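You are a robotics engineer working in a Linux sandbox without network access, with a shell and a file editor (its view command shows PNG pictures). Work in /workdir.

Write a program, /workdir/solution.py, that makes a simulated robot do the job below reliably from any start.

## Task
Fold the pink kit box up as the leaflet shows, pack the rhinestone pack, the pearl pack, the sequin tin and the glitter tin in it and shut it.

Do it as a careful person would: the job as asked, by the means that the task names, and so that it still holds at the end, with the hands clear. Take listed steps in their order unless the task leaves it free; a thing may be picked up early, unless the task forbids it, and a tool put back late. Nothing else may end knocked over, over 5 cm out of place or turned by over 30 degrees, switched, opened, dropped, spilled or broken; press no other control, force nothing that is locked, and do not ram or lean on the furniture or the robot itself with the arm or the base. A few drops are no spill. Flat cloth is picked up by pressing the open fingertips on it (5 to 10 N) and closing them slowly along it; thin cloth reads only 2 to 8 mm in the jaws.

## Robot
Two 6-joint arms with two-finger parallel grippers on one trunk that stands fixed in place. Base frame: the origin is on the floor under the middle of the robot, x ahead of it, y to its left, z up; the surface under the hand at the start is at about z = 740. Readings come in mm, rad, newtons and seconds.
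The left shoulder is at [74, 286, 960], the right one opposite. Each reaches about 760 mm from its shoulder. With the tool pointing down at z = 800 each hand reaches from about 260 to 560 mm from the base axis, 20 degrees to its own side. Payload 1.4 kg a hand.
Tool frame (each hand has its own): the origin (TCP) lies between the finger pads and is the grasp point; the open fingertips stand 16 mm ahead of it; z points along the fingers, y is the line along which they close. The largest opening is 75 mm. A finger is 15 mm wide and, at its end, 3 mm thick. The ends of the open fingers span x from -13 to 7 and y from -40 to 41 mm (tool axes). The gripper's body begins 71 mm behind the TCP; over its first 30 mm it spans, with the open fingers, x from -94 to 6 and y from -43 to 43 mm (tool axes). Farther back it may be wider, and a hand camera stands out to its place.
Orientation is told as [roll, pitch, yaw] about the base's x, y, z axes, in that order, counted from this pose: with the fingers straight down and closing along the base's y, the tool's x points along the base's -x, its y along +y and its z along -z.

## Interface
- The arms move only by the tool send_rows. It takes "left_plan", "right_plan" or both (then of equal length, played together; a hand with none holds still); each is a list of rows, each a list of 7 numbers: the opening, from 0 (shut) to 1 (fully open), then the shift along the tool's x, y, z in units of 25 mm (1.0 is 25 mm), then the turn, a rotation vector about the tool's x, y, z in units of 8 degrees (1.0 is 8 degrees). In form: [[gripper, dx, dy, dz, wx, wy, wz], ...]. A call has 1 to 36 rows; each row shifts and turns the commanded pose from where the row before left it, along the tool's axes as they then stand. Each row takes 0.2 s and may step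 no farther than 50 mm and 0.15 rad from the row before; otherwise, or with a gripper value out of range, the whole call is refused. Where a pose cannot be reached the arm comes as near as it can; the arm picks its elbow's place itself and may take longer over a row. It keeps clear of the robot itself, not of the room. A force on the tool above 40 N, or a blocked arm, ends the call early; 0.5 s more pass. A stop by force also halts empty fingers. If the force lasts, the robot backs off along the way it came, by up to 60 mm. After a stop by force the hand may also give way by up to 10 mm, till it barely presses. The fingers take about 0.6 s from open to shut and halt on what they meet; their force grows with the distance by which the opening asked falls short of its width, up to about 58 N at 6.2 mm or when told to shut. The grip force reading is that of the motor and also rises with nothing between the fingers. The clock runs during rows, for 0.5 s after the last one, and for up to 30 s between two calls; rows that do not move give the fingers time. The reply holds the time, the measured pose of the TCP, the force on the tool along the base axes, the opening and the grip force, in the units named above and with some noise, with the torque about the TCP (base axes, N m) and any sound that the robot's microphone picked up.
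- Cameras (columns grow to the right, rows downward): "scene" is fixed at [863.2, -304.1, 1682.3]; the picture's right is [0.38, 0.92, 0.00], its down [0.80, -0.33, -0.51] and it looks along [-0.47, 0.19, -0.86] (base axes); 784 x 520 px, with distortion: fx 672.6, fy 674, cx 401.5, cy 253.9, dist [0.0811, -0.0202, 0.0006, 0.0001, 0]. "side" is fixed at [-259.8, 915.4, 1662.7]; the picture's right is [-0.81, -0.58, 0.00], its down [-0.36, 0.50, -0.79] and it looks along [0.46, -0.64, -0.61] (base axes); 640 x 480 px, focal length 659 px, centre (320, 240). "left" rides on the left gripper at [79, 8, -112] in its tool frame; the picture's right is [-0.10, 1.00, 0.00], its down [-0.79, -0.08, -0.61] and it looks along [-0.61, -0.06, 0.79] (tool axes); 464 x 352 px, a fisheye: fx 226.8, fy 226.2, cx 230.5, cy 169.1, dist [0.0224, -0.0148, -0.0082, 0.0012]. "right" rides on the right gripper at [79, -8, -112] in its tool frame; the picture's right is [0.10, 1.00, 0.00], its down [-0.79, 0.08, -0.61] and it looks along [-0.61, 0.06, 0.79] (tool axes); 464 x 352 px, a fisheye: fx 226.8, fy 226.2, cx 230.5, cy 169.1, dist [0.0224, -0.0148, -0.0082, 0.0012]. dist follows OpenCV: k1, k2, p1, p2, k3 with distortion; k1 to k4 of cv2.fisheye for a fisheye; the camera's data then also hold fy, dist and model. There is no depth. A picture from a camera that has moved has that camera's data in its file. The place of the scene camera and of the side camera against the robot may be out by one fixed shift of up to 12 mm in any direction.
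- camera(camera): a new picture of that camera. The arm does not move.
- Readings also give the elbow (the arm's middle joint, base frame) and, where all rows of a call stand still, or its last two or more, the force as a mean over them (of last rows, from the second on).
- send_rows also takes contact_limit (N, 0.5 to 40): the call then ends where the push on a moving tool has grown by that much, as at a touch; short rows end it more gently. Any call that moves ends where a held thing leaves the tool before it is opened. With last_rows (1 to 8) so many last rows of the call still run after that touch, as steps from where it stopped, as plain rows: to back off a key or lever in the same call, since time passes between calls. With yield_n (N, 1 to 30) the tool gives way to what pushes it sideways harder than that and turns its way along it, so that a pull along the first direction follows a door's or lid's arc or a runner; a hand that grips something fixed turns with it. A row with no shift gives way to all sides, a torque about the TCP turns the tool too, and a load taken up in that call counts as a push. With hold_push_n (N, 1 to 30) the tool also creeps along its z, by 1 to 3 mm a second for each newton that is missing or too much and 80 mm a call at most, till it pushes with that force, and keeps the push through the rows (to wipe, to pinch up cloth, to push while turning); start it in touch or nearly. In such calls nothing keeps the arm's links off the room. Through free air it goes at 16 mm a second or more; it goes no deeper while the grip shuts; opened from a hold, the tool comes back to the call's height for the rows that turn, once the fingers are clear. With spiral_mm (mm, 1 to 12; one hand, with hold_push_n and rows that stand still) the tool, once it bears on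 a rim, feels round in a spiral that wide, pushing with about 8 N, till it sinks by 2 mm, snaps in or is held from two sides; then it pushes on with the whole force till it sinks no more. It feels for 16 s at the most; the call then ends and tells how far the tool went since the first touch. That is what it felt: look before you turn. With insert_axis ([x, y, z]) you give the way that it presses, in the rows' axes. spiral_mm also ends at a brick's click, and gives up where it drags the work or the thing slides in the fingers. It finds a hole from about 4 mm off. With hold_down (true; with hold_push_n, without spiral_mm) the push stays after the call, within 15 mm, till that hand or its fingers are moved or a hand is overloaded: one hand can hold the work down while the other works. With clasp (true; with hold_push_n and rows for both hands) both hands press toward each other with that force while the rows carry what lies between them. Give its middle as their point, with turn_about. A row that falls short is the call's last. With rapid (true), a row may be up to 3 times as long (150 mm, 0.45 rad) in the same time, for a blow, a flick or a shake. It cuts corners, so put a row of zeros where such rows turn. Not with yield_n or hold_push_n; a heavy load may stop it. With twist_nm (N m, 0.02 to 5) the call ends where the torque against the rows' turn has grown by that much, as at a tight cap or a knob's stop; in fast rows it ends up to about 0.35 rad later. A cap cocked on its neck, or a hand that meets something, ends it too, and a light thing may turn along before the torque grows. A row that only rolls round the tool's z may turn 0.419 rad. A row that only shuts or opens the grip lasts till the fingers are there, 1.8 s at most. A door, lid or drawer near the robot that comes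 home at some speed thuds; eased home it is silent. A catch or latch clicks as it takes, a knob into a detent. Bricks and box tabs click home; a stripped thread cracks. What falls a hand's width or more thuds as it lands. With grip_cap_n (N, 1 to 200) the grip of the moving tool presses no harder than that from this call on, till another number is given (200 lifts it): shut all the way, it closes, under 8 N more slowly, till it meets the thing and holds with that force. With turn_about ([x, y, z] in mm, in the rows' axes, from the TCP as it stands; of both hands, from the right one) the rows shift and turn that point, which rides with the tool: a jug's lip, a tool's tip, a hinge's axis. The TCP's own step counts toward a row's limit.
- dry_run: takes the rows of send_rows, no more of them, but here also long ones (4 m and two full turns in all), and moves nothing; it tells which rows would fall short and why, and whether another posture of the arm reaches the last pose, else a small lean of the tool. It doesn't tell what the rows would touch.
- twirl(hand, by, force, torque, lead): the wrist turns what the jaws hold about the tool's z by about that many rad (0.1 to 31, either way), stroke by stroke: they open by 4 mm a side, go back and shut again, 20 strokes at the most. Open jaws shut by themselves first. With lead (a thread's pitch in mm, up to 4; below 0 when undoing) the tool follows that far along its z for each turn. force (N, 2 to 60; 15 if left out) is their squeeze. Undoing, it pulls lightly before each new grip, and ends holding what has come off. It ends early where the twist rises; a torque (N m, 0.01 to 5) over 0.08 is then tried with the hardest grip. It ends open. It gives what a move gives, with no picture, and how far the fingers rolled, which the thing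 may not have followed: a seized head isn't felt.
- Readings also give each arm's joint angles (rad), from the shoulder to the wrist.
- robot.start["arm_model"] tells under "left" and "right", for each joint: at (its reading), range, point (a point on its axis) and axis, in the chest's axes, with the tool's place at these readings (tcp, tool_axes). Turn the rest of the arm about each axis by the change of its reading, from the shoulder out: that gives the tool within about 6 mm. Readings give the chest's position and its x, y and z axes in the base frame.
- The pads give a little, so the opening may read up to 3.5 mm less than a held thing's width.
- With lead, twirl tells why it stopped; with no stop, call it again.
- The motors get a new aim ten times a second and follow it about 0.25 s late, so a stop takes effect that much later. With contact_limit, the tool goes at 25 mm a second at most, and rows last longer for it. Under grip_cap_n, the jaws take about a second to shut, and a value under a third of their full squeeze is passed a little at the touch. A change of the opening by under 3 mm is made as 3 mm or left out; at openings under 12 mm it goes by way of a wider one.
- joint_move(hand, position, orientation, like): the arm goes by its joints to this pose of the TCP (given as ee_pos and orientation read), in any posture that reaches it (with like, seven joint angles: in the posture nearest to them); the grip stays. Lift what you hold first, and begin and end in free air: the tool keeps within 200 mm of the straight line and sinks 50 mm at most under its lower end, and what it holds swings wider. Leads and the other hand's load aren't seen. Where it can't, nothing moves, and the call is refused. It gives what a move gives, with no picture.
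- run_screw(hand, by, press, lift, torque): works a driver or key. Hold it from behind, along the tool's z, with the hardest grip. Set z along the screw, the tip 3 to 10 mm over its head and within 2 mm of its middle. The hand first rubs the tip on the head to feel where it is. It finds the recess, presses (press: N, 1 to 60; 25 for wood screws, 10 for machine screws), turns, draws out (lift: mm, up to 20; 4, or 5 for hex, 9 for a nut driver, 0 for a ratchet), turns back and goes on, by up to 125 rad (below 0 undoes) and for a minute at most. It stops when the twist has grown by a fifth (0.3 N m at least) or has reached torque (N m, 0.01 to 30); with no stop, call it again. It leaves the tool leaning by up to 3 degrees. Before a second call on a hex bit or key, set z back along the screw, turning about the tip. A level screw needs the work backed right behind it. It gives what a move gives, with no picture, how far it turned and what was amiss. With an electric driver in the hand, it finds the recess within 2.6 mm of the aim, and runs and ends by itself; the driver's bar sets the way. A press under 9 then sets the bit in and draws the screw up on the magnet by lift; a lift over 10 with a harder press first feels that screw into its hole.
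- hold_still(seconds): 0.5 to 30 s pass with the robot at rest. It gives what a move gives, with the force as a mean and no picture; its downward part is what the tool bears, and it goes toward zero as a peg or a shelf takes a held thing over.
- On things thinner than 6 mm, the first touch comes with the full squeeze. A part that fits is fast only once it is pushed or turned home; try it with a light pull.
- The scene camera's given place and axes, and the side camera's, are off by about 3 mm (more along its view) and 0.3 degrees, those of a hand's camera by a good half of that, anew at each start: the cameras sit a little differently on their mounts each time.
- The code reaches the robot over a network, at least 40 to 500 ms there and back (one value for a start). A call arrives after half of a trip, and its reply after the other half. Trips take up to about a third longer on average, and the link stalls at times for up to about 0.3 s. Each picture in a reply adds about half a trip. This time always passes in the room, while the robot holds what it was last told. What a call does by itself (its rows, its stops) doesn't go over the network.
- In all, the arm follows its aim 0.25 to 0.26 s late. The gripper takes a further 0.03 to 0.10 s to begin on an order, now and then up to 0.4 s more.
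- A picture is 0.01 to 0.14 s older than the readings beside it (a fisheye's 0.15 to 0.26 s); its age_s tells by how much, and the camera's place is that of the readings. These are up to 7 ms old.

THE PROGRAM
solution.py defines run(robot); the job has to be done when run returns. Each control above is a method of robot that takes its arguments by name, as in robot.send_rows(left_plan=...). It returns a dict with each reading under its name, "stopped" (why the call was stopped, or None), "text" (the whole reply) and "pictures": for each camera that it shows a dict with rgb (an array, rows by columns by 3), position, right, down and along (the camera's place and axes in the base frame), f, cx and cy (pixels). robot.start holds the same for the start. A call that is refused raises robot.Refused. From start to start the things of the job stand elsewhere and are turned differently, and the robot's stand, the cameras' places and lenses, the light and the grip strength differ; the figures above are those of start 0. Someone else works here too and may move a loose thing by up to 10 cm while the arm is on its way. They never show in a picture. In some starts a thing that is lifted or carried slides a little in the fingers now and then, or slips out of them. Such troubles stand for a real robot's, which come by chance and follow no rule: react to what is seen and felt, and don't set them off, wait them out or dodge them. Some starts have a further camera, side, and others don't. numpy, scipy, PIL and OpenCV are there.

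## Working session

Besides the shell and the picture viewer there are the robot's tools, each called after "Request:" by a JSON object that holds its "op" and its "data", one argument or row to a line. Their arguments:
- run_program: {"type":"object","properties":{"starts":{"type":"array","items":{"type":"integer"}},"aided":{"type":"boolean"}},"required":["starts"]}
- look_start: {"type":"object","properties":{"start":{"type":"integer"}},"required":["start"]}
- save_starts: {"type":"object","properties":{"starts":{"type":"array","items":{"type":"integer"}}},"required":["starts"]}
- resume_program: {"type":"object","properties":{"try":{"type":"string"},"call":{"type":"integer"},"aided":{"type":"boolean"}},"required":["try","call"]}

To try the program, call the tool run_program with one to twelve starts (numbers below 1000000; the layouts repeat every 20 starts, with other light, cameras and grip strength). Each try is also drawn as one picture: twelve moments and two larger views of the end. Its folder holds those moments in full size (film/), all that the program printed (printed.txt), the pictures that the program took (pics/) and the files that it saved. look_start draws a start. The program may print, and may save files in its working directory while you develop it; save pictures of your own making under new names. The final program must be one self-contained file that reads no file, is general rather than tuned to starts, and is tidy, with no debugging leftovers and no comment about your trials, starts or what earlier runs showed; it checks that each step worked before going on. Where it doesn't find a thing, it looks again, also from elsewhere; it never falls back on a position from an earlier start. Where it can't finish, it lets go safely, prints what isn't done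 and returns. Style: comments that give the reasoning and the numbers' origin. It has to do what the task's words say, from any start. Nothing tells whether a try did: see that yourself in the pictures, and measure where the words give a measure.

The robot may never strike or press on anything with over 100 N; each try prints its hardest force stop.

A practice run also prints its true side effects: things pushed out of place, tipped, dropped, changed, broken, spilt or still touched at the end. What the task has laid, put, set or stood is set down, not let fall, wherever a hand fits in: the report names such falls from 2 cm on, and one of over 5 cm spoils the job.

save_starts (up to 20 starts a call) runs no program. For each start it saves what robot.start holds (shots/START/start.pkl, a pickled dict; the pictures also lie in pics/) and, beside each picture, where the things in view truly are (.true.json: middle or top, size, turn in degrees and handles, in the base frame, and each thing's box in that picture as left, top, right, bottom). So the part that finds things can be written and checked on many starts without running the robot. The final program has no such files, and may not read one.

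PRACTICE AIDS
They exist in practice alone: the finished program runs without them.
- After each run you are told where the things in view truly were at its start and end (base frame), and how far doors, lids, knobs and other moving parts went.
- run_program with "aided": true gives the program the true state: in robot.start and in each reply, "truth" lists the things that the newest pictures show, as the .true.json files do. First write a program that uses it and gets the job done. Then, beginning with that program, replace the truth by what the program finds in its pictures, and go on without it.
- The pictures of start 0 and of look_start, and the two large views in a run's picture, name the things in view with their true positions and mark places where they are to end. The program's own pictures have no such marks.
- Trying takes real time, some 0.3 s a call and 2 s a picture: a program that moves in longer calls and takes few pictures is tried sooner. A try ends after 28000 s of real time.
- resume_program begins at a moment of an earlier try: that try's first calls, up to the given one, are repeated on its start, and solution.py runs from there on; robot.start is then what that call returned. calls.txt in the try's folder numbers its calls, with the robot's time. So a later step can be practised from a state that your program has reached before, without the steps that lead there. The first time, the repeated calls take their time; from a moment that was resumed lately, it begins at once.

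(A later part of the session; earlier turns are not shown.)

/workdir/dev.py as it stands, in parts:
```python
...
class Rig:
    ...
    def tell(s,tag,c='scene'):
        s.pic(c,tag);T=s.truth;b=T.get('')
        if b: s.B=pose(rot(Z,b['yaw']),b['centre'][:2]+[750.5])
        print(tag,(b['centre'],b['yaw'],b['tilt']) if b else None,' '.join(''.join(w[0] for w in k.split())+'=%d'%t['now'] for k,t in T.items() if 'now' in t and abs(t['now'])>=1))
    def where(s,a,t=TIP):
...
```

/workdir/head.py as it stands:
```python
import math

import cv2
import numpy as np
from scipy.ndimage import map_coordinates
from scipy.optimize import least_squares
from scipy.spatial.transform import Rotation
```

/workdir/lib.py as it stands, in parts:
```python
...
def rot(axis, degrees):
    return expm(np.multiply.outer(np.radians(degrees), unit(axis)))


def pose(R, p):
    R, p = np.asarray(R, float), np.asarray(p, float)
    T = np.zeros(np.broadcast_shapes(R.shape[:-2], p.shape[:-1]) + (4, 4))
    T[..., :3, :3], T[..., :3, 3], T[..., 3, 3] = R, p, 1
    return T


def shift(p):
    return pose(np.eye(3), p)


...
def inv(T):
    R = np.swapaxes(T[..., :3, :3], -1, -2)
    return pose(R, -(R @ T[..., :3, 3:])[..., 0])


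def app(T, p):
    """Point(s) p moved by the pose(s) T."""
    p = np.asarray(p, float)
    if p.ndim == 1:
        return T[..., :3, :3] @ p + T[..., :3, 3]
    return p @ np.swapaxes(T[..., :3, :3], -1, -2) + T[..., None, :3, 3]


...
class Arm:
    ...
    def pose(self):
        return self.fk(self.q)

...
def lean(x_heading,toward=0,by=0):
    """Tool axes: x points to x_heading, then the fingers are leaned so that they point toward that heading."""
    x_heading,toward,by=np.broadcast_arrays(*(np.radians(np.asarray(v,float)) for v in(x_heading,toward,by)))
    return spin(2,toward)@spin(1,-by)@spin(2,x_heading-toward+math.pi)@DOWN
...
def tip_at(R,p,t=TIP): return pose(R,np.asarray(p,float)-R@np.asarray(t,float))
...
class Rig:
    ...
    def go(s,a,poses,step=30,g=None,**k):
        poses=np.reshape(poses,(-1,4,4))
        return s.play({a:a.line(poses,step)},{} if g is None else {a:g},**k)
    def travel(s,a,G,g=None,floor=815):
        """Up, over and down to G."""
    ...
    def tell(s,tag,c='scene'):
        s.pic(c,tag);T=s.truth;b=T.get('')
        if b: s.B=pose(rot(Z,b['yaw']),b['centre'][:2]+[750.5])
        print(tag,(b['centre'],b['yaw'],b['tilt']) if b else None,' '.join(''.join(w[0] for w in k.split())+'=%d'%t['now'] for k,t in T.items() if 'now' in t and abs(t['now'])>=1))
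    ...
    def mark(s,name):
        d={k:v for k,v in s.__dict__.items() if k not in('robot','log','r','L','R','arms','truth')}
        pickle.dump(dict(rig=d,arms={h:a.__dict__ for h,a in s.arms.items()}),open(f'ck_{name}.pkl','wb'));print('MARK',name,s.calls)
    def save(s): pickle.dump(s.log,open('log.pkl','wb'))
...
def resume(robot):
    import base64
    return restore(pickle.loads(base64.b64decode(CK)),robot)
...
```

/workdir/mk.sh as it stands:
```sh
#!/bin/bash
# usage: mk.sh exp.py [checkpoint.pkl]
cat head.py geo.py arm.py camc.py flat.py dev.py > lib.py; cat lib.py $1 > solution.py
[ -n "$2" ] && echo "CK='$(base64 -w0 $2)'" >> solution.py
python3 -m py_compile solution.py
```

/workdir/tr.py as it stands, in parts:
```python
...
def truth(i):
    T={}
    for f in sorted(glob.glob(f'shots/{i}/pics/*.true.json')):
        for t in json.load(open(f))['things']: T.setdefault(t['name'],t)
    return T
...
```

View /workdir/start0/pics/000_scene.png

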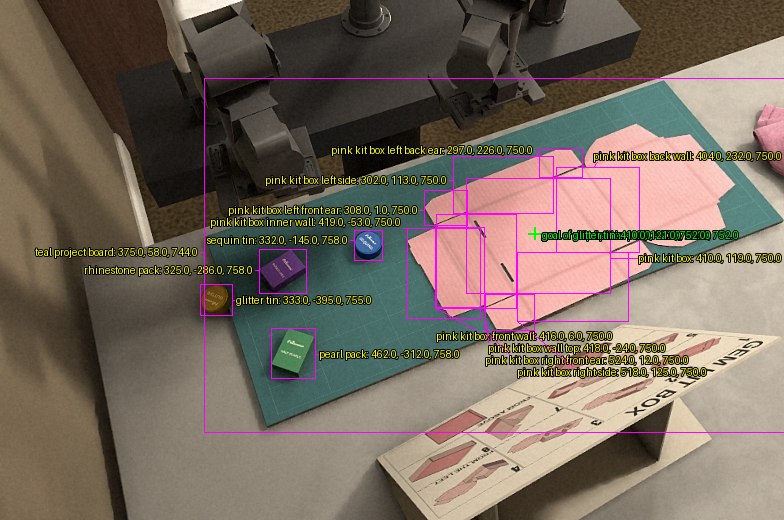

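```bash
cd /workdir && ls runs runs/010* runs/010*/pics runs/010*/film && cat runs/010*/printed.txt && python3 -c "
import json
for t in json.load(open('shots/10/pics/000_scene.true.json')) if False else []: print(t)
" ; cat tr.py; ls shots/10 shots/10/pics; python3 -c "
from tr import *
for t in truth(10): print(t)
"
```

```text
runs:
002_start19
003_start19
004_start10
005_start10
006_start10
007_start10
008_start10
009_start10
010_start10

runs/010_start10:
calls.txt
film
film.png
log.pkl
pics
printed.txt
solution.py

runs/010_start10/film:
00_0s.png
01_14s.png
02_28s.png
03_33s.png
04_44s.png
05_62s.png
06_73s.png
07_86s.png
08_99s.png
09_105s.png
10_119s.png
11_131s.png

runs/010_start10/pics:
087_left.json
087_left.png
089_left.json
089_left.png
091_left.json
091_left.png
094_left.json
094_left.png
096_left.json
096_left.png
098_left.json
098_left.png
    l tip [-62.7  -0.2   9.6] goal [-62.   0.  10.] F [0.5 0.4 2. ] w 75.0
    l tip [-140.5    0.6    5.3] goal [-139.9    0.     5.9] F [0.5 0.4 2. ] w 75.0
    l tip [-63.6  -0.1   2.6] goal [-62.1   0.  -10. ] F [ 0.8  0.3 12.5] w 74.8
    l tip [-141.3    0.8   -1.5] goal [-139.8    0.   -14.1] F [ 0.8  0.3 12.5] w 74.8
    l tip [-70.4   1.9   0.2] goal [-64.1   0.  -12.1] F [-5.8  2.1 11.8] w 66.7
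    l tip [-140.     2.4   -2.3] goal [-133.8    0.   -15.7] F [-5.8  2.1 11.8] w 66.7
pinched ([385.0, 65.0, 750.0], -1.0, 0) 
    l tip [-69.6   0.7   0.5] goal [-61.8   0.  -12. ] F [-5.3  1.3  8.8] w 66.4
    l tip [-138.8    0.9    5.5] goal [-131.1    0.    -8.4] F [-5.3  1.3  8.8] w 66.4
0.0
tilt 3 ([385.0, 65.0, 750.0], -1.0, 0) 
    l tip [-70.2   0.4  -0.2] goal [-65.3   0.  -11.9] F [-3.8  1.7  6.5] w 62.3
    l tip [-134.3    0.3   12.1] goal [-129.7    0.    -0.6] F [-3.8  1.7  6.5] w 62.3
0.1
tilt 10 ([385.0, 65.0, 750.0], -1.0, 0) 
    l tip [-71.2   1.8   0.6] goal [-68.5   0.  -11.8] F [-2.8  2.7  5.9] w 59.0
    l tip [-129.3    1.5   22.4] goal [-126.7    0.     9.4] F [-2.8  2.7  5.9] w 59.0
0.1
tilt 20 ([385.0, 65.0, 750.0], -1.0, 0) 
    l tip [-72.1   1.3   0.7] goal [-72.   0. -12.] F [-2.4  1.7  6.4] w 55.9
    l tip [-123.     1.    30.3] goal [-123.1    0.    17.5] F [-2.4  1.7  6.4] w 55.9
0.0
tilt 30 ([385.0, 65.0, 750.0], -1.0, 0) 
free ([385.0, 65.0, 750.0], -1.0, 0) 
import json,glob,pickle
def truth(i):
    T={}
    for f in sorted(glob.glob(f'shots/{i}/pics/*.true.json')):
        for t in json.load(open(f))['things']: T.setdefault(t['name'],t)
    return T
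def start(i): return pickle.load(open(f'shots/{i}/start.pkl','rb'))
shots/10:
pics
start.pkl

shots/10/pics:
000_left.json
000_left.png
000_left.true.json
000_right.json
000_right.png
000_right.true.json
000_scene.json
000_scene.png
000_scene.true.json
000_side.json
000_side.png
000_side.true.json
pink kit box
rhinestone pack
pink kit box inside
pearl pack
sequin tin
glitter tin
pink kit box left side
pink kit box left front ear
pink kit box front wall
teal project board
pink kit box wall top
pink kit box left back ear
pink kit box inner wall
pink kit box back wall
pink kit box right side
pink kit box right front ear
```

```bash
cd /workdir && cat > e8.py <<'EOF'
def run(robot):
    D=resume(robot);L,R=D.L,D.R
    try:
        D.tell('start')
        F=D.B@pose(rot(Z,180),[-81.5,0,0]);Ln=53   # flap frame: x outward
        R0=lean(-90);sg=np.sign(R0[0,1])   # tool y along +-x of the flap frame
        def P(tilt,w,x,z,outer=False):
            return F@tip_at(rot(Y,-tilt)@R0,[x,0,z],[-2.5,(1 if outer else -1)*sg*w/2,16])
        def w(tag):
            T=inv(F)@L.pose;i,o=[app(T,[-2.5,s*sg*L.width/2,16]) for s in(-1,1)]
            print('  ',tag,'in',i,'out',o,'F',L.force,'w',L.width,'g',D.r['left_grasp_force'])
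        D.travel(L,P(-8,75,Ln+6,30,1),1);D.go(L,P(-8,75,Ln+6,4,1),10)
        D.go(L,P(-8,75,Ln+6,-5,1),3);w('down')
        D.go(L,P(-8,75,Ln-6,-5,1),3);w('pushed');D.tell('pushed','left')
        D.go(L,P(-2,75,Ln-6,-14,1),3);w('pressed')
        d=75-Ln+3
        D.go(L,[L.goal]*6,3,g=0,grip_cap_n=5);w('pinched');D.tell('pinched','left')
        for th in(8,20,40,60):
            x,z=Ln*math.cos(math.radians(th))+d,Ln*math.sin(math.radians(th))-2.5
            D.go(L,P(math.degrees(math.atan2(z,x)),math.hypot(x,z),-d,-12),4);w(th);D.tell(f'th {th}','left')
        for tilt,wd in((25,55),(0,35)):
            D.go(L,P(tilt,wd,-d,-12),4);w(tilt);D.tell(f'back {tilt}','left')
        D.go(L,[L.goal]*3,3,g=1);D.tell('open','left')
        D.go(L,shift([0,0,80])@L.goal,10,g=1);D.tell('free','left')
    finally: D.save()
EOF
./mk.sh e8.py runs/009_start10/ck_cal.pkl
```

```text
(no output)
```

Request:
{"op": "resume_program", "data": {
  "try": "runs/009_start10",
  "call": 63,
  "aided": true
}}

```text
start 10: the program ran to its end; ended at 148 s after 25 calls; force stops 0; side effects: none; picture: runs/011_start10/film.png
truly, at the start (base frame, mm): pink kit box middle [385.0, 65.0, 750.0], turned -1.0 degrees; rhinestone pack middle [365.0, -179.0, 758.0], turned 112.0 degrees; pink kit box inside top [385.0, 67.0, 752.0], turned -1.0 degrees; pearl pack middle [265.0, -118.0, 758.0], turned -83.0 degrees; sequin tin middle [279.0, -210.0, 758.0], turned -78.0 degrees; glitter tin middle [260.0, -299.0, 758.0], turned 15.0 degrees; pink kit box left side middle [277.0, 67.0, 750.0], turned to -0.0 degrees (shut 90.0, open 0.0); pink kit box left front ear middle [275.0, -46.0, 750.0], turned to -0.0 degrees (shut 90.0, open 0.0); pink kit box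 front wall middle [383.0, -48.0, 750.0], turned to -0.0 degrees (shut 90.0, open 0.0); teal project board middle [385.0, 67.0, 744.0], turned -91.0 degrees; pink kit box wall top middle [383.0, -78.0, 750.0], turned to -0.0 degrees (shut 90.0, open 0.0); pink kit box left back ear middle [278.0, 179.0, 750.0], turned to 0.0 degrees (shut 90.0, open 0.0); pink kit box inner wall middle [382.0, -107.0, 750.0], turned to -0.0 degrees (shut 90.0, open 0.0); pink kit box back wall middle [386.0, 179.0, 750.0], turned to -0.0 degrees (shut 90.0, open 0.0); pink kit box right side middle [493.0, 64.0, 750.0], turned to -0.0 degrees (shut 90.0, open 0.0); pink kit box right front ear middle [491.0, -49.0, 750.0], turned to -0.0 degrees (shut 90.0, open 0.0)
truly, at the end (base frame, mm): pink kit box middle [386.0, 65.0, 750.0], turned -1.0 degrees; rhinestone pack middle [365.0, -179.0, 758.0], turned 112.0 degrees; pink kit box inside top [386.0, 67.0, 752.0], turned -1.0 degrees; pearl pack middle [265.0, -118.0, 758.0], turned -83.0 degrees; sequin tin middle [279.0, -210.0, 758.0], turned -78.0 degrees; glitter tin middle [260.0, -299.0, 758.0], turned 15.0 degrees; pink kit box left side middle [277.0, 67.0, 751.0], turned to 0.1 degrees (shut 90.0, open 0.0); teal project board middle [385.0, 67.0, 744.0], turned -91.0 degrees; pink kit box left front ear middle [276.0, -45.0, 751.0], turned to 0.0 degrees (shut 90.0, open 0.0); pink kit box left back ear middle [280.0, 180.0, 751.0], turned to 0.1 degrees (shut 90.0, open 0.0); pink kit box front wall middle [384.0, -48.0, 751.0], turned to 0.0 degrees (shut 90.0, open 0.0); pink kit box back wall middle [388.0, 179.0, 751.0], turned to 0.0 degrees (shut 90.0, open 0.0); pink kit box wall top middle [383.0, -78.0,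 751.0], turned to -0.0 degrees (shut 90.0, open 0.0); pink kit box inner wall middle [383.0, -107.0, 751.0], turned to -0.0 degrees (shut 90.0, open 0.0); pink kit box right side middle [494.0, 63.0, 751.0], turned to 0.1 degrees (shut 90.0, open 0.0); pink kit box right front ear middle [492.0, -49.0, 751.0], turned to -0.0 degrees (shut 90.0, open 0.0)
truly, parts that move: pink kit box left side turns from 90 (shut) to 0 (open) degrees: -0 at the start, -0 to 0.2 on the way, 0.1 at the end; pink kit box left front ear turns from 90 (shut) to 0 (open) degrees: -0 at the start, -0 to -0 on the way, 0 at the end; pink kit box front wall turns from 90 (shut) to 0 (open) degrees: -0 at the start, -0 to -0 on the way, 0 at the end; pink kit box wall top turns from 90 (shut) to 0 (open) degrees: -0 at the start, -0 to -0 on the way, -0 at the end; pink kit box left back ear turns from 90 (shut) to 0 (open) degrees: 0 at the start, 0 to 0.1 on the way, 0.1 at the end; pink kit box inner wall turns from 90 (shut) to 0 (open) degrees: -0 at the start, -0 to -0 on the way, -0 at the end; pink kit box back wall turns from 90 (shut) to 0 (open) degrees: -0 at the start, -0 to -0 on the way, 0 at the end; pink kit box right side turns from 90 (shut) to 0 (open) degrees: -0 at the start, -0 to 0.1 on the way, 0.1 at the end
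start ([385.0, 65.0, 750.0], -1.0, 0) 
   down in [-14.   -0.    9.8] out [60.1 -0.8 -0.6] F [0.7 0.2 7.1] w 74.8 g 0.1
   pushed in [-15.4  -1.8   6.2] out [59.2 -2.1 -1.1] F [-5.3  1.5  3.2] w 75.0 g 0.1
pushed ([385.0, 65.0, 750.0], -1.0, 0) 
   pressed in [-15.6  -0.9   0.1] out [59.  -1.5 -0. ] F [-7.2  1.1 11.4] w 74.6 g 0.0
   pinched in [-15.4  -0.9   0.8] out [50.6 -1.1  0.2] F [-5.2  0.8  8.9] w 66.0 g 6.8
pinched ([385.0, 65.0, 750.0], -1.0, 0) 
   8 in [-11.6  -0.4   0.8] out [33.8 -0.7  3.3] F [-2.4  1.6  4. ] w 45.5 g 0.1
th 8 ([384.0, 65.0, 750.0], -1.0, 0) 
   20 in [4.7 1.3 1.5] out [4.7 1.3 1.5] F [-0.1 -0.1  2. ] w 0.0 g 39.3
th 20 ([384.0, 65.0, 750.0], -1.0, 0) 
   40 in [ 7.5 -0.4  4.8] out [ 7.5 -0.4  4.8] F [-5.2  3.1  1.9] w 0.0 g 39.0
th 40 ([383.0, 65.0, 750.0], -1.0, 0) 
   60 in [ 0.8 -0.6 11.2] out [ 0.8 -0.6 11.2] F [-5.3  3.9  1.5] w 0.0 g 39.5
th 60 ([383.0, 65.0, 750.0], -1.0, 0) 
   25 in [ 2.  -0.5  2.7] out [ 2.  -0.5  2.7] F [ 3.3 -1.5  0.2] w 0.0 g 39.5
back 25 ([383.0, 65.0, 750.0], -1.0, 0) 
   0 in [ 0.1 -1.5  0.6] out [ 0.1 -1.5  0.6] F [ 0.9 -2.7  7.7] w 0.0 g 38.9
back 0 ([383.0, 65.0, 750.0], -1.0, 0) 
open ([385.0, 65.0, 750.0], -1.0, 0) 
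free ([386.0, 65.0, 750.0], -1.0, 0)
```

```bash
cd /workdir && ls runs/011_start10/pics | grep png; cat > sh.py <<'EOF'
import sys,glob,cv2,numpy as np
# usage: sh.py run idx,idx [x0,y0,x1,y1] [scale] [cols]
run=glob.glob(f'runs/{sys.argv[1]}*')[0];fs=sorted(glob.glob(run+'/pics/*.png'))
if sys.argv[2].startswith('f'): fs=sorted(glob.glob(run+'/film/*.png'));sys.argv[2]=sys.argv[2][1:]
ims=[cv2.imread(fs[int(i)]) for i in sys.argv[2].split(',')]
if len(sys.argv)>3 and sys.argv[3]!='-': x0,y0,x1,y1=map(int,sys.argv[3].split(','));ims=[i[y0:y1,x0:x1] for i in ims]
s=float(sys.argv[4]) if len(sys.argv)>4 else 1;ims=[cv2.resize(i,None,fx=s,fy=s,interpolation=cv2.INTER_CUBIC if s>=1 else cv2.INTER_AREA) for i in ims]
h=max(i.shape[0] for i in ims);w=max(i.shape[1] for i in ims);ims=[np.pad(i,((0,h-i.shape[0]),(0,w-i.shape[1]),(0,0))) for i in ims]
c=int(sys.argv[5]) if len(sys.argv)>5 else 2
c=min(c,len(ims))
while len(ims)%c: ims.append(ims[0]*0)
cv2.imwrite('v/a.png',np.vstack([np.hstack(ims[i:i+c]) for i in range(0,len(ims),c)]));print([fs[int(i)].split('/')[-1] for i in sys.argv[2].split(',')])
EOF
python3 sh.py 011 1,2,3 120,130,350,230 4 1
```

```text
082_scene.png
088_left.png
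092_left.png
094_left.png
096_left.png
099_left.png
101_left.png
103_left.png
105_left.png
108_left.png
110_left.png
['088_left.png', '092_left.png', '094_left.png']
```

View /workdir/v/a.png

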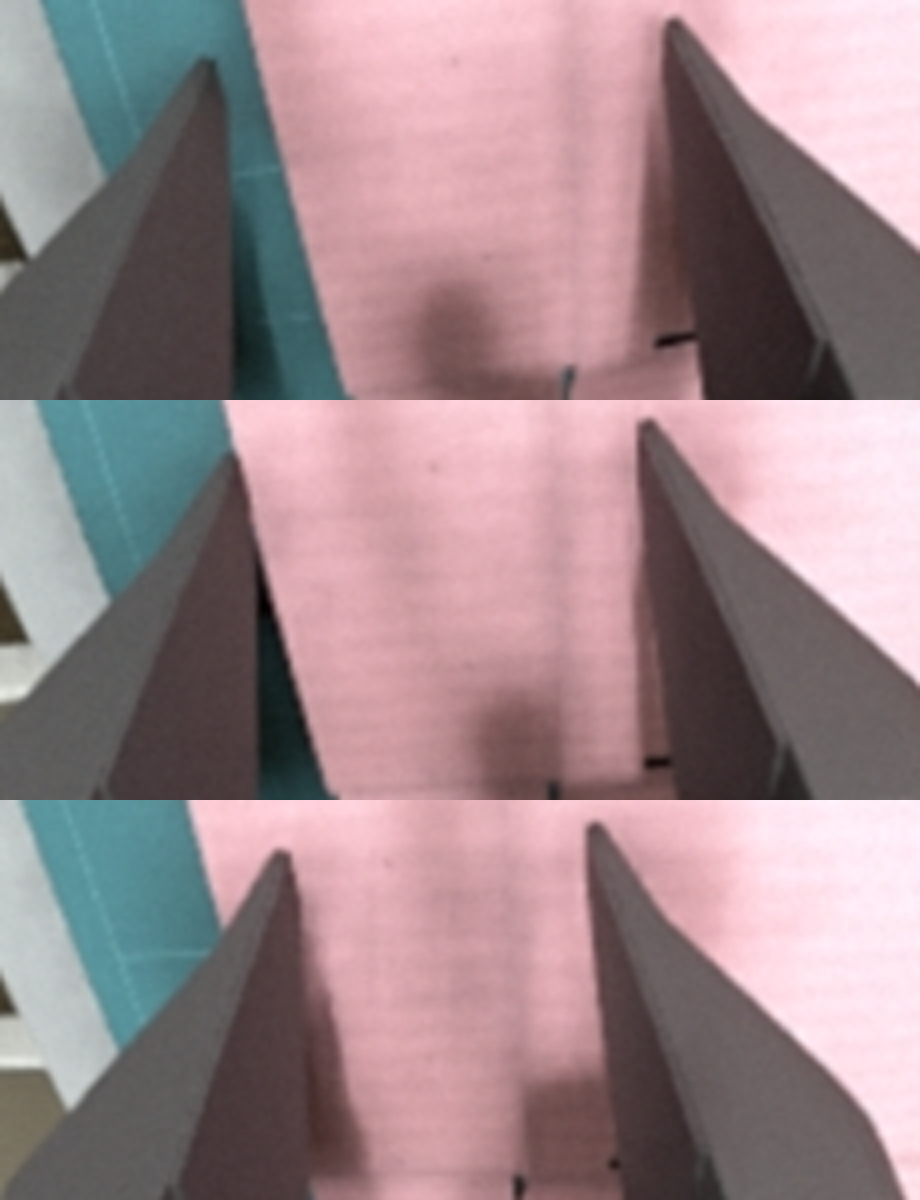

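```bash
cd /workdir && cat > e8.py <<'EOF'
def run(robot):
    D=resume(robot);L,R=D.L,D.R
    try:
        D.tell('start');Ln=53
        R0=lean(-90);sg=np.sign(R0[0,1])
        def P(tilt,w,x,z,outer=False):
            return F@tip_at(rot(Y,-tilt)@R0,[x,0,z],[-2.5,(1 if outer else -1)*sg*w/2,16])
        def w(tag):
            T=inv(F)@L.pose;i,o=[app(T,[-2.5,s*sg*L.width/2,16]) for s in(-1,1)]
            print('  ',tag,'in',i[::2],'out',o[::2],'F',L.force,'w',L.width,'g',D.r['left_grasp_force']);return i,o
        for n,(cap,step,t0) in enumerate([(2.5,30,-5),(2.5,2,-5),(5,30,-5),(10,30,-5),(5,2,-5)]):
            F=D.B@pose(rot(Z,180),[-81.5,0,0])
            if n==0: D.travel(L,P(t0,75,Ln+4,30,1),1)
            D.go(L,P(t0,75,Ln+4,6,1),10,g=1)
            D.go(L,P(t0,75,Ln+4,-18,1),4);w('pressed')
            D.go(L,[P(t0,69,Ln-2,-18,1)]*6,3,g=0,grip_cap_n=max(cap,7));i,o=w('pinched')
            D.go(L,[L.goal]*3,3,g=0,grip_cap_n=cap);i,o=w('cap')
            D.go(L,P(8,L.width,i[0]-2,-16),step);w('tilt');D.tell(f'== {cap} {step}','left')
            if D.truth['left side']['now']>4: break
            D.go(L,shift([0,0,30])@L.goal,10,g=1,grip_cap_n=200)
        D.mark('x')
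    finally: D.save()
EOF
./mk.sh e8.py runs/009_start10/ck_cal.pkl
```

```text
(no output)
```

Request:
{"op": "resume_program", "data": {
  "try": "runs/009_start10",
  "call": 63,
  "aided": true
}}

```text
start 10: the program ran to its end; ended at 125 s after 8 calls; force stops 0; side effects: kit box is still touched; kit box left side is still touched; picture: runs/012_start10/film.png
truly, at the start (base frame, mm): pink kit box middle [385.0, 65.0, 750.0], turned -1.0 degrees; rhinestone pack middle [365.0, -179.0, 758.0], turned 112.0 degrees; pink kit box inside top [385.0, 67.0, 752.0], turned -1.0 degrees; pearl pack middle [265.0, -118.0, 758.0], turned -83.0 degrees; sequin tin middle [279.0, -210.0, 758.0], turned -78.0 degrees; glitter tin middle [260.0, -299.0, 758.0], turned 15.0 degrees; pink kit box left side middle [277.0, 67.0, 750.0], turned to -0.0 degrees (shut 90.0, open 0.0); pink kit box left front ear middle [275.0, -46.0, 750.0], turned to -0.0 degrees (shut 90.0, open 0.0); pink kit box front wall middle [383.0, -48.0, 750.0], turned to -0.0 degrees (shut 90.0, open 0.0); teal project board middle [385.0, 67.0, 744.0], turned -91.0 degrees; pink kit box wall top middle [383.0, -78.0, 750.0], turned to -0.0 degrees (shut 90.0, open 0.0); pink kit box left back ear middle [278.0, 179.0, 750.0], turned to 0.0 degrees (shut 90.0, open 0.0); pink kit box inner wall middle [382.0, -107.0, 750.0], turned to -0.0 degrees (shut 90.0, open 0.0); pink kit box back wall middle [386.0, 179.0, 750.0], turned to -0.0 degrees (shut 90.0, open 0.0); pink kit box right side middle [493.0, 64.0, 750.0], turned to -0.0 degrees (shut 90.0, open 0.0); pink kit box right front ear middle [491.0, -49.0, 750.0], turned to -0.0 degrees (shut 90.0,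 open 0.0)
truly, at the end (base frame, mm): pink kit box middle [385.0, 65.0, 750.0], turned -1.0 degrees; rhinestone pack middle [365.0, -179.0, 758.0], turned 112.0 degrees; pink kit box inside top [385.0, 67.0, 752.0], turned -1.0 degrees; pearl pack middle [265.0, -118.0, 758.0], turned -83.0 degrees; sequin tin middle [279.0, -210.0, 758.0], turned -78.0 degrees; glitter tin middle [260.0, -299.0, 758.0], turned 15.0 degrees; pink kit box left side middle [277.0, 67.0, 755.0], turned to 10.7 degrees (shut 90.0, open 0.0); teal project board middle [385.0, 67.0, 744.0], turned -91.0 degrees; pink kit box left back ear middle [279.0, 179.0, 755.0], turned to 0.0 degrees (shut 90.0, open 0.0); pink kit box left front ear middle [276.0, -46.0, 755.0], turned to 0.0 degrees (shut 90.0, open 0.0); pink kit box back wall middle [387.0, 179.0, 750.0], turned to 0.0 degrees (shut 90.0, open 0.0); pink kit box front wall middle [383.0, -48.0, 751.0], turned to 0.0 degrees (shut 90.0, open 0.0); pink kit box wall top middle [383.0, -78.0, 751.0], turned to -0.0 degrees (shut 90.0, open 0.0); pink kit box inner wall middle [382.0, -107.0, 751.0], turned to -0.0 degrees (shut 90.0, open 0.0); pink kit box right side middle [493.0, 64.0, 751.0], turned to -0.0 degrees (shut 90.0, open 0.0); pink kit box left lid wing middle [291.0, 291.0, 750.0], turned to 0.0 degrees (shut 90.0, open 0.0)
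truly, parts that move: pink kit box left side turns from 90 (shut) to 0 (open) degrees: -0 at the start, -0 to 10.7 on the way, 10.7 at the end; pink kit box left front ear turns from 90 (shut) to 0 (open) degrees: -0 at the start, -0 to -0 on the way, 0 at the end; pink kit box front wall turns from 90 (shut) to 0 (open) degrees: -0 at the start, -0 to -0 on the way, 0 at the end; pink kit box wall top turns from 90 (shut) to 0 (open) degrees: -0 at the start, -0 to -0 on the way, -0 at the end; pink kit box left back ear turns from 90 (shut) to 0 (open) degrees: 0 at the start, 0 to 0 on the way, 0 at the end; pink kit box inner wall turns from 90 (shut) to 0 (open) degrees: -0 at the start, -0 to -0 on the way, -0 at the end; pink kit box back wall turns from 90 (shut) to 0 (open) degrees: -0 at the start, -0 to -0 on the way, 0 at the end; pink kit box right side turns from 90 (shut) to 0 (open) degrees: -0 at the start, -0 to -0 on the way, -0 at the end
start ([385.0, 65.0, 750.0], -1.0, 0) 
   pressed in [-17.1   5.2] out [57.4 -1.6] F [ 0.3  1.6 16.3] w 74.8 g 0.0
   pinched in [-2.2  0.5] out [52.1 -2.2] F [-5.9  0.7 11.4] w 54.3 g 4.2
   cap in [-1.1  0.5] out [51.4 -2.2] F [-4.   0.  12.6] w 52.6 g 6.4
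   tilt in [-0.3  0.2] out [51.6  7.4] F [-4.2  1.  10.4] w 52.4 g 5.0
== 2.5 30 ([385.0, 65.0, 750.0], -1.0, 0) ls=10
MARK x 71
```

```bash
cd /workdir
cat > e9.py <<'EOF'
def run(robot):
    D=resume(robot);L,R=D.L,D.R
    try:
        Ln=53;F=D.B@pose(rot(Z,180),[-81.5,0,0])
        R0=lean(-90);sg=np.sign(R0[0,1])
        def P(tilt,w,x,z,outer=False):
            return F@tip_at(rot(Y,-tilt)@R0,[x,0,z],[-2.5,(1 if outer else -1)*sg*w/2,16])
        def w(tag):
            T=inv(F)@L.pose;i,o=[app(T,[-2.5,s*sg*L.width/2,16]) for s in(-1,1)]
            print('  ',tag,'in',i[::2],'out',o[::2],'F',L.force,'w',L.width,'g',D.r['left_grasp_force']);return i,o
        for t in(20,35,50):
            D.go(L,P(t,L.width,-3,-14),10);w(t);D.tell('t','left')
        D.go(L,[L.goal]*2,3,g=1,grip_cap_n=200);D.tell('open','left');w('open')
        robot.hold_still(seconds=3);D.calls+=1;D.tell('3s','left')
        robot.hold_still(seconds=20);D.calls+=1;D.tell('23s','left')
        D.mark('x')
    finally: D.save()
EOF
./mk.sh e9.py runs/012_start10/ck_x.pkl
```

```text
(no output)
```

Request:
{"op": "resume_program", "data": {
  "try": "runs/012_start10",
  "call": 71,
  "aided": true
}}

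```text
start 10: the program crashed; ended at 129 s after 4 calls; force stops 0; side effects: none; picture: runs/013_start10/film.png
truly, at the start (base frame, mm): pink kit box middle [385.0, 65.0, 750.0], turned -1.0 degrees; rhinestone pack middle [365.0, -179.0, 758.0], turned 112.0 degrees; pink kit box inside top [385.0, 67.0, 752.0], turned -1.0 degrees; pearl pack middle [265.0, -118.0, 758.0], turned -83.0 degrees; sequin tin middle [279.0, -210.0, 758.0], turned -78.0 degrees; glitter tin middle [260.0, -299.0, 758.0], turned 15.0 degrees; pink kit box left side middle [277.0, 67.0, 750.0], turned to -0.0 degrees (shut 90.0, open 0.0); pink kit box left front ear middle [275.0, -46.0, 750.0], turned to -0.0 degrees (shut 90.0, open 0.0); pink kit box front wall middle [383.0, -48.0, 750.0], turned to -0.0 degrees (shut 90.0, open 0.0); teal project board middle [385.0, 67.0, 744.0], turned -91.0 degrees; pink kit box wall top middle [383.0, -78.0, 750.0], turned to -0.0 degrees (shut 90.0, open 0.0); pink kit box left back ear middle [278.0, 179.0, 750.0], turned to 0.0 degrees (shut 90.0, open 0.0); pink kit box inner wall middle [382.0, -107.0, 750.0], turned to -0.0 degrees (shut 90.0, open 0.0); pink kit box back wall middle [386.0, 179.0, 750.0], turned to -0.0 degrees (shut 90.0, open 0.0); pink kit box right side middle [493.0, 64.0, 750.0], turned to -0.0 degrees (shut 90.0, open 0.0); pink kit box right front ear middle [491.0, -49.0, 750.0], turned to -0.0 degrees (shut 90.0, open 0.0)
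truly, at the end (base frame, mm): pink kit box middle [384.0, 65.0, 750.0], turned -1.0 degrees; rhinestone pack middle [365.0, -179.0, 758.0], turned 112.0 degrees; pink kit box inside top [384.0, 67.0, 752.0], turned -1.0 degrees; pearl pack middle [265.0, -118.0, 758.0], turned -83.0 degrees; sequin tin middle [279.0, -210.0, 758.0], turned -78.0 degrees; glitter tin middle [260.0, -299.0, 758.0], turned 15.0 degrees; pink kit box left side middle [276.0, 67.0, 750.0], turned to 0.0 degrees (shut 90.0, open 0.0); teal project board middle [385.0, 67.0, 744.0], turned -91.0 degrees; pink kit box left front ear middle [274.0, -46.0, 751.0], turned to 0.0 degrees (shut 90.0, open 0.0); pink kit box left back ear middle [278.0, 180.0, 751.0], turned to 0.0 degrees (shut 90.0, open 0.0); pink kit box front wall middle [382.0, -48.0, 751.0], turned to 0.0 degrees (shut 90.0, open 0.0); pink kit box back wall middle [386.0, 178.0, 750.0], turned to 0.0 degrees (shut 90.0, open 0.0); pink kit box wall top middle [382.0, -78.0, 751.0], turned to 0.0 degrees (shut 90.0, open 0.0); pink kit box inner wall middle [381.0, -107.0, 751.0], turned to 0.0 degrees (shut 90.0, open 0.0); pink kit box right side middle [492.0, 63.0, 750.0], turned to -0.0 degrees (shut 90.0, open 0.0); pink kit box right front ear middle [490.0, -49.0, 750.0], turned to -0.0 degrees (shut 90.0, open 0.0)
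truly, parts that move: pink kit box left side turns from 90 (shut) to 0 (open) degrees: -0 at the start, -0 to 10.7 on the way, 0 at the end; pink kit box left front ear turns from 90 (shut) to 0 (open) degrees: -0 at the start, -0 to -0 on the way, 0 at the end; pink kit box front wall turns from 90 (shut) to 0 (open) degrees: -0 at the start, -0 to -0 on the way, 0 at the end; pink kit box wall top turns from 90 (shut) to 0 (open) degrees: -0 at the start, -0 to -0 on the way, 0 at the end; pink kit box left back ear turns from 90 (shut) to 0 (open) degrees: 0 at the start, 0 to 0 on the way, 0 at the end; pink kit box inner wall turns from 90 (shut) to 0 (open) degrees: -0 at the start, -0 to -0 on the way, 0 at the end; pink kit box back wall turns from 90 (shut) to 0 (open) degrees: -0 at the start, -0 to -0 on the way, 0 at the end; pink kit box right side turns from 90 (shut) to 0 (open) degrees: -0 at the start, -0 to -0 on the way, -0 at the end
   20 in [4.5 1.1] out [34.5 11.9] F [-2.5  1.9  6.9] w 31.9 g 0.0
t ([385.0, 65.0, 750.0], -1.0, 0) 
   35 in [8.7 2.7] out [16.8  8.6] F [-0.8  0.1  1.2] w 10.1 g 0.1
t ([384.0, 65.0, 750.0], -1.0, 0) 
Traceback (most recent call last):
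  File "solution.py", line 522, in run
    D.go(L,P(t,L.width,-3,-14),10);w(t);D.tell('t','left')
    ~~~~^^^^^^^^^^^^^^^^^^^^^^^^^^
  File "solution.py", line 445, in go
    return s.play({a:a.line(poses,step)},{} if g is None else {a:g},**k)
                     ~~~~~~^^^^^^^^^^^^
  File "solution.py", line 263, in line
    raise Failed(f"the {self.hand} arm does not reach {A[:3, 3].round()}")
<run_path>.Failed: the left arm does not reach [316.  69. 751.]
```

```bash
cd /workdir && sed -i "s/+'=%d'%t\['now'\]/+'=%.1f'%t['now']/" dev.py && cat > e8.py <<'EOF'
def run(robot):
    D=resume(robot);L,R=D.L,D.R
    try:
        D.tell('start');Ln=53
        R0=lean(-90);sg=np.sign(R0[0,1])
        def P(tilt,w,x,z,outer=False):
            return F@tip_at(rot(Y,-tilt)@R0,[x,0,z],[-2.5,(1 if outer else -1)*sg*w/2,16])
        def w(tag):
            T=inv(F)@L.pose;i,o=[app(T,[-2.5,s*sg*L.width/2,16]) for s in(-1,1)]
            print('  ',tag,'in',i[::2],'out',o[::2],'F',L.force,'w',L.width,'g',D.r['left_grasp_force']);return i,o
        for n,(cap,t0) in enumerate([(3,-3),(6,-3),(10,-3)]):
            F=D.B@pose(rot(Z,180),[-81.5,0,0])
            if n==0: D.travel(L,P(t0,75,Ln+4,30,1),1)
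            D.go(L,P(t0,75,Ln+3,6,1),10,g=1)
            D.go(L,P(t0,75,Ln+3,-22,1),4);w('pressed')
            D.go(L,[P(t0,70,Ln-3,-22,1)]*5,3,g=0,grip_cap_n=cap);i,o=w('pinched')
            for t in(5,10,15,20,26,32,38):
                D.go(L,P(t,L.width,i[0]-2,-20),30);w(t);D.tell(f'== {cap}','left')
                if D.truth['left side']['now']<2: break
            else: break
            D.go(L,shift([0,0,30])@L.goal,10,g=1,grip_cap_n=200)
        D.mark('x')
    finally: D.save()
EOF
./mk.sh e8.py runs/009_start10/ck_cal.pkl
```

```text
(no output)
```

Request:
{"op": "resume_program", "data": {
  "try": "runs/009_start10",
  "call": 63,
  "aided": true
}}

```text
start 10: the program ran to its end; ended at 138 s after 25 calls; force stops 0; side effects: kit box is still touched; kit box left side is still touched; picture: runs/014_start10/film.png
truly, at the start (base frame, mm): pink kit box middle [385.0, 65.0, 750.0], turned -1.0 degrees; rhinestone pack middle [365.0, -179.0, 758.0], turned 112.0 degrees; pink kit box inside top [385.0, 67.0, 752.0], turned -1.0 degrees; pearl pack middle [265.0, -118.0, 758.0], turned -83.0 degrees; sequin tin middle [279.0, -210.0, 758.0], turned -78.0 degrees; glitter tin middle [260.0, -299.0, 758.0], turned 15.0 degrees; pink kit box left side middle [277.0, 67.0, 750.0], turned to -0.0 degrees (shut 90.0, open 0.0); pink kit box left front ear middle [275.0, -46.0, 750.0], turned to -0.0 degrees (shut 90.0, open 0.0); pink kit box front wall middle [383.0, -48.0, 750.0], turned to -0.0 degrees (shut 90.0, open 0.0); teal project board middle [385.0, 67.0, 744.0], turned -91.0 degrees; pink kit box wall top middle [383.0, -78.0, 750.0], turned to -0.0 degrees (shut 90.0, open 0.0); pink kit box left back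 ear middle [278.0, 179.0, 750.0], turned to 0.0 degrees (shut 90.0, open 0.0); pink kit box inner wall middle [382.0, -107.0, 750.0], turned to -0.0 degrees (shut 90.0, open 0.0); pink kit box back wall middle [386.0, 179.0, 750.0], turned to -0.0 degrees (shut 90.0, open 0.0); pink kit box right side middle [493.0, 64.0, 750.0], turned to -0.0 degrees (shut 90.0, open 0.0); pink kit box right front ear middle [491.0, -49.0, 750.0], turned to -0.0 degrees (shut 90.0, open 0.0)
truly, at the end (base frame, mm): pink kit box middle [384.0, 65.0, 750.0], turned -1.0 degrees; rhinestone pack middle [365.0, -179.0, 758.0], turned 112.0 degrees; pink kit box inside top [384.0, 67.0, 752.0], turned -1.0 degrees; pearl pack middle [265.0, -118.0, 758.0], turned -83.0 degrees; sequin tin middle [279.0, -210.0, 758.0], turned -78.0 degrees; glitter tin middle [260.0, -299.0, 758.0], turned 15.0 degrees; pink kit box left side middle [276.0, 67.0, 753.0], turned to 4.6 degrees (shut 90.0, open 0.0); teal project board middle [385.0, 67.0, 744.0], turned -91.0 degrees; pink kit box left back ear middle [278.0, 179.0, 753.0], turned to 0.0 degrees (shut 90.0, open 0.0); pink kit box left front ear middle [275.0, -46.0, 753.0], turned to 0.0 degrees (shut 90.0, open 0.0); pink kit box back wall middle [386.0, 178.0, 751.0], turned to 0.0 degrees (shut 90.0, open 0.0); pink kit box front wall middle [382.0, -48.0, 751.0], turned to 0.1 degrees (shut 90.0, open 0.0); pink kit box wall top middle [382.0, -78.0, 751.0], turned to -0.0 degrees (shut 90.0, open 0.0); pink kit box right side middle [492.0, 63.0, 751.0], turned to 0.0 degrees (shut 90.0, open 0.0); pink kit box inner wall middle [382.0, -107.0, 751.0], turned to -0.0 degrees (shut 90.0, open 0.0); pink kit box right back ear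 middle [494.0, 176.0, 751.0], turned to 0.0 degrees (shut 90.0, open 0.0)
truly, parts that move: pink kit box left side turns from 90 (shut) to 0 (open) degrees: -0 at the start, -0 to 19.8 on the way, 4.6 at the end; pink kit box left front ear turns from 90 (shut) to 0 (open) degrees: -0 at the start, -0 to -0 on the way, 0 at the end; pink kit box front wall turns from 90 (shut) to 0 (open) degrees: -0 at the start, -0 to 0.1 on the way, 0.1 at the end; pink kit box wall top turns from 90 (shut) to 0 (open) degrees: -0 at the start, -0 to -0 on the way, -0 at the end; pink kit box left back ear turns from 90 (shut) to 0 (open) degrees: 0 at the start, 0 to 0 on the way, 0 at the end; pink kit box inner wall turns from 90 (shut) to 0 (open) degrees: -0 at the start, -0 to -0 on the way, -0 at the end; pink kit box back wall turns from 90 (shut) to 0 (open) degrees: -0 at the start, -0 to 0.1 on the way, 0 at the end; pink kit box right side turns from 90 (shut) to 0 (open) degrees: -0 at the start, -0 to -0 on the way, 0 at the end
start ([385.0, 65.0, 750.0], -1.0, 0) 
   pressed in [-17.6   1.6] out [57.1 -2.4] F [-0.1  0.9 18.7] w 74.8 g 0.1
   pinched in [-12.9  -0.1] out [52.2 -2.6] F [-4.8  1.3 14. ] w 65.1 g 2.6
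   5 in [-11.9  -0.1] out [48.6  5. ] F [-6.1  1.7 12.3] w 60.7 g 0.0
== 3 ([384.0, 65.0, 750.0], -1.0, 0) 
   pressed in [-15.9   1.4] out [58.6 -2.2] F [-2.1  3.9 18.2] w 74.6 g 0.0
   pinched in [-9.1 -0.2] out [51.3 -2.4] F [-7.1  0.3 14.6] w 60.5 g 13.5
   5 in [-6.4 -0.2] out [51.   4.7] F [-3.1 -0.3 11.6] w 57.6 g 7.8
== 6 ([385.0, 65.0, 750.0], -1.0, 0) ls=8.1
   10 in [-6.8 -0.1] out [49.7 10.2] F [-5.3  1.  12.2] w 57.4 g 6.9
== 6 ([385.0, 65.0, 750.0], -1.0, 0) ls=14.2
   15 in [-6.9 -0. ] out [48.3 15.2] F [-4.9  1.7 11.1] w 57.2 g 4.8
== 6 ([385.0, 65.0, 750.0], -1.0, 0) ls=19.8
   20 in [-4.   0.6] out [36.  15.6] F [-2.3  2.1  9.9] w 42.7 g 0.1
== 6 ([385.0, 65.0, 750.0], -1.0, 0) ls=4.6
   26 in [-1.9  1.1] out [19.  11.5] F [ 2.5 -1.   5.8] w 23.3 g 0.0
== 6 ([385.0, 65.0, 750.0], -1.0, 0) ls=4.6
   32 in [2.8 1.5] out [2.8 1.5] F [-1.4  0.2  2.7] w 0.0 g 22.8
== 6 ([384.0, 65.0, 750.0], -1.0, 0) ls=4.6
   38 in [1.4 0.1] out [1.4 0.1] F [-6.2  2.   4.6] w 0.0 g 22.8
== 6 ([384.0, 65.0, 750.0], -1.0, 0) ls=4.6
MARK x 88
```

```bash
cd /workdir && cat > e8.py <<'EOF'
def run(robot):
    D=resume(robot);L,R=D.L,D.R
    try:
        D.tell('start');Ln=53
        R0=lean(-90);sg=np.sign(R0[0,1])
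        def P(tilt,w,x,z,outer=False):
            return F@tip_at(rot(Y,-tilt)@R0,[x,0,z],[-2.5,(1 if outer else -1)*sg*w/2,16])
        def w(tag):
            T=inv(F)@L.pose;i,o=[app(T,[-2.5,s*sg*L.width/2,16]) for s in(-1,1)]
            print('  ',tag,'in',i[::2],'out',o[::2],'F',L.force,'w',L.width,'g',D.r['left_grasp_force']);return i,o
        now=lambda:D.truth['left side']['now']
        F=D.B@pose(rot(Z,180),[-81.5,0,0]);cap=12;t0=-3
        D.travel(L,P(t0,75,Ln+4,30,1),1)
        D.go(L,P(t0,75,Ln+3,6,1),10,g=1)
        D.go(L,P(t0,75,Ln+3,-32,1),4);w('pressed')
        D.go(L,[P(t0,70,Ln-3,-32,1)]*5,3,g=0,grip_cap_n=cap);i,o=w('pinched')
        for t in(8,16,24,32,38):
            D.go(L,P(t,L.width,i[0]-2,-30),30);w(t);D.tell(f'== {cap}','left')
            if now()<t-5: break
        D.go(L,[L.goal]*2,3,g=1,grip_cap_n=200);D.tell('open','left')
        D.go(L,shift([0,0,70])@L.goal,10);D.tell('free','left');D.mark('a')
        th0=now()
        if th0>10:
            F=D.B@pose(rot(Z,180),[-81.5,0,0]);c,s=math.cos(math.radians(th0)),math.sin(math.radians(th0))
            d=75-Ln*c-5;h=Ln*s-3
            D.go(L,P(0,75,-d,60),10);D.go(L,P(0,75,-d,8),10);D.go(L,P(0,75,-d,-25),4);w('pressed')
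            for th in(th0+1,45,60,75,85):
                x,z=Ln*math.cos(math.radians(th))+d,Ln*math.sin(math.radians(th))-1.5;wd=math.sqrt(x*x+z*z-h*h)
                t=math.degrees(math.atan2(z,x)-math.atan2(h,wd))
                if th>60: t=25;wd=x*math.cos(math.radians(t))+z*math.sin(math.radians(t))
                D.go(L,P(t,wd,-d,-25),10,g=(wd-1.5)/75);w((th,round(t)));D.tell('==','left')
            D.go(L,P(0,75,-d,-25),10,g=1);D.tell('open','left')
        D.mark('x')
    finally: D.save()
EOF
./mk.sh e8.py runs/014_start10/ck_x.pkl
```

```text
(no output)
```

Request:
{"op": "resume_program", "data": {
  "try": "runs/014_start10",
  "call": 88,
  "aided": true
}}

```text
start 10: the program crashed; ended at 138 s after 1 calls; force stops 0; side effects: kit box is still touched; kit box left side is still touched; picture: runs/015_start10/film.png
truly, at the start (base frame, mm): pink kit box middle [385.0, 65.0, 750.0], turned -1.0 degrees; rhinestone pack middle [365.0, -179.0, 758.0], turned 112.0 degrees; pink kit box inside top [385.0, 67.0, 752.0], turned -1.0 degrees; pearl pack middle [265.0, -118.0, 758.0], turned -83.0 degrees; sequin tin middle [279.0, -210.0, 758.0], turned -78.0 degrees; glitter tin middle [260.0, -299.0, 758.0], turned 15.0 degrees; pink kit box left side middle [277.0, 67.0, 750.0], turned to -0.0 degrees (shut 90.0, open 0.0); pink kit box left front ear middle [275.0, -46.0, 750.0], turned to -0.0 degrees (shut 90.0, open 0.0); pink kit box front wall middle [383.0, -48.0, 750.0], turned to -0.0 degrees (shut 90.0, open 0.0); teal project board middle [385.0, 67.0, 744.0], turned -91.0 degrees; pink kit box wall top middle [383.0, -78.0, 750.0], turned to -0.0 degrees (shut 90.0, open 0.0); pink kit box left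 back ear middle [278.0, 179.0, 750.0], turned to 0.0 degrees (shut 90.0, open 0.0); pink kit box inner wall middle [382.0, -107.0, 750.0], turned to -0.0 degrees (shut 90.0, open 0.0); pink kit box back wall middle [386.0, 179.0, 750.0], turned to -0.0 degrees (shut 90.0, open 0.0); pink kit box right side middle [493.0, 64.0, 750.0], turned to -0.0 degrees (shut 90.0, open 0.0); pink kit box right front ear middle [491.0, -49.0, 750.0], turned to -0.0 degrees (shut 90.0, open 0.0)
truly, at the end (base frame, mm): pink kit box middle [384.0, 65.0, 750.0], turned -1.0 degrees; rhinestone pack middle [365.0, -179.0, 758.0], turned 112.0 degrees; pink kit box inside top [384.0, 67.0, 752.0], turned -1.0 degrees; pearl pack middle [265.0, -118.0, 758.0], turned -83.0 degrees; sequin tin middle [279.0, -210.0, 758.0], turned -78.0 degrees; glitter tin middle [260.0, -299.0, 758.0], turned 15.0 degrees; pink kit box left side middle [276.0, 67.0, 753.0], turned to 4.6 degrees (shut 90.0, open 0.0); teal project board middle [385.0, 67.0, 744.0], turned -91.0 degrees; pink kit box left back ear middle [278.0, 179.0, 753.0], turned to 0.0 degrees (shut 90.0, open 0.0); pink kit box left front ear middle [275.0, -46.0, 753.0], turned to 0.0 degrees (shut 90.0, open 0.0); pink kit box back wall middle [386.0, 178.0, 751.0], turned to 0.0 degrees (shut 90.0, open 0.0); pink kit box front wall middle [382.0, -48.0, 751.0], turned to 0.1 degrees (shut 90.0, open 0.0); pink kit box wall top middle [382.0, -78.0, 751.0], turned to -0.0 degrees (shut 90.0, open 0.0); pink kit box right side middle [492.0, 63.0, 751.0], turned to 0.0 degrees (shut 90.0, open 0.0); pink kit box inner wall middle [382.0, -107.0, 751.0], turned to -0.0 degrees (shut 90.0, open 0.0); pink kit box right back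 ear middle [494.0, 176.0, 751.0], turned to 0.0 degrees (shut 90.0, open 0.0)
truly, parts that move: pink kit box left side turns from 90 (shut) to 0 (open) degrees: -0 at the start, -0 to 19.8 on the way, 4.6 at the end; pink kit box left front ear turns from 90 (shut) to 0 (open) degrees: -0 at the start, -0 to -0 on the way, 0 at the end; pink kit box front wall turns from 90 (shut) to 0 (open) degrees: -0 at the start, -0 to 0.1 on the way, 0.1 at the end; pink kit box wall top turns from 90 (shut) to 0 (open) degrees: -0 at the start, -0 to -0 on the way, -0 at the end; pink kit box left back ear turns from 90 (shut) to 0 (open) degrees: 0 at the start, 0 to 0 on the way, 0 at the end; pink kit box inner wall turns from 90 (shut) to 0 (open) degrees: -0 at the start, -0 to -0 on the way, -0 at the end; pink kit box back wall turns from 90 (shut) to 0 (open) degrees: -0 at the start, -0 to 0.1 on the way, 0 at the end; pink kit box right side turns from 90 (shut) to 0 (open) degrees: -0 at the start, -0 to -0 on the way, 0 at the end
start ([384.0, 65.0, 750.0], -1.0, 0) ls=4.6
Traceback (most recent call last):
  File "solution.py", line 523, in run
    D.travel(L,P(t0,75,Ln+4,30,1),1)
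    ~~~~~~~~^^^^^^^^^^^^^^^^^^^^^^^^
  File "solution.py", line 464, in travel
    if best is None or best[0]<0: raise Failed(f'no way {best and best[0]}')
                                  ^^^^^^^^^^^^^^^^^^^^^^^^^^^^^^^^^^^^^^^^^^
<run_path>.Failed: no way None
```

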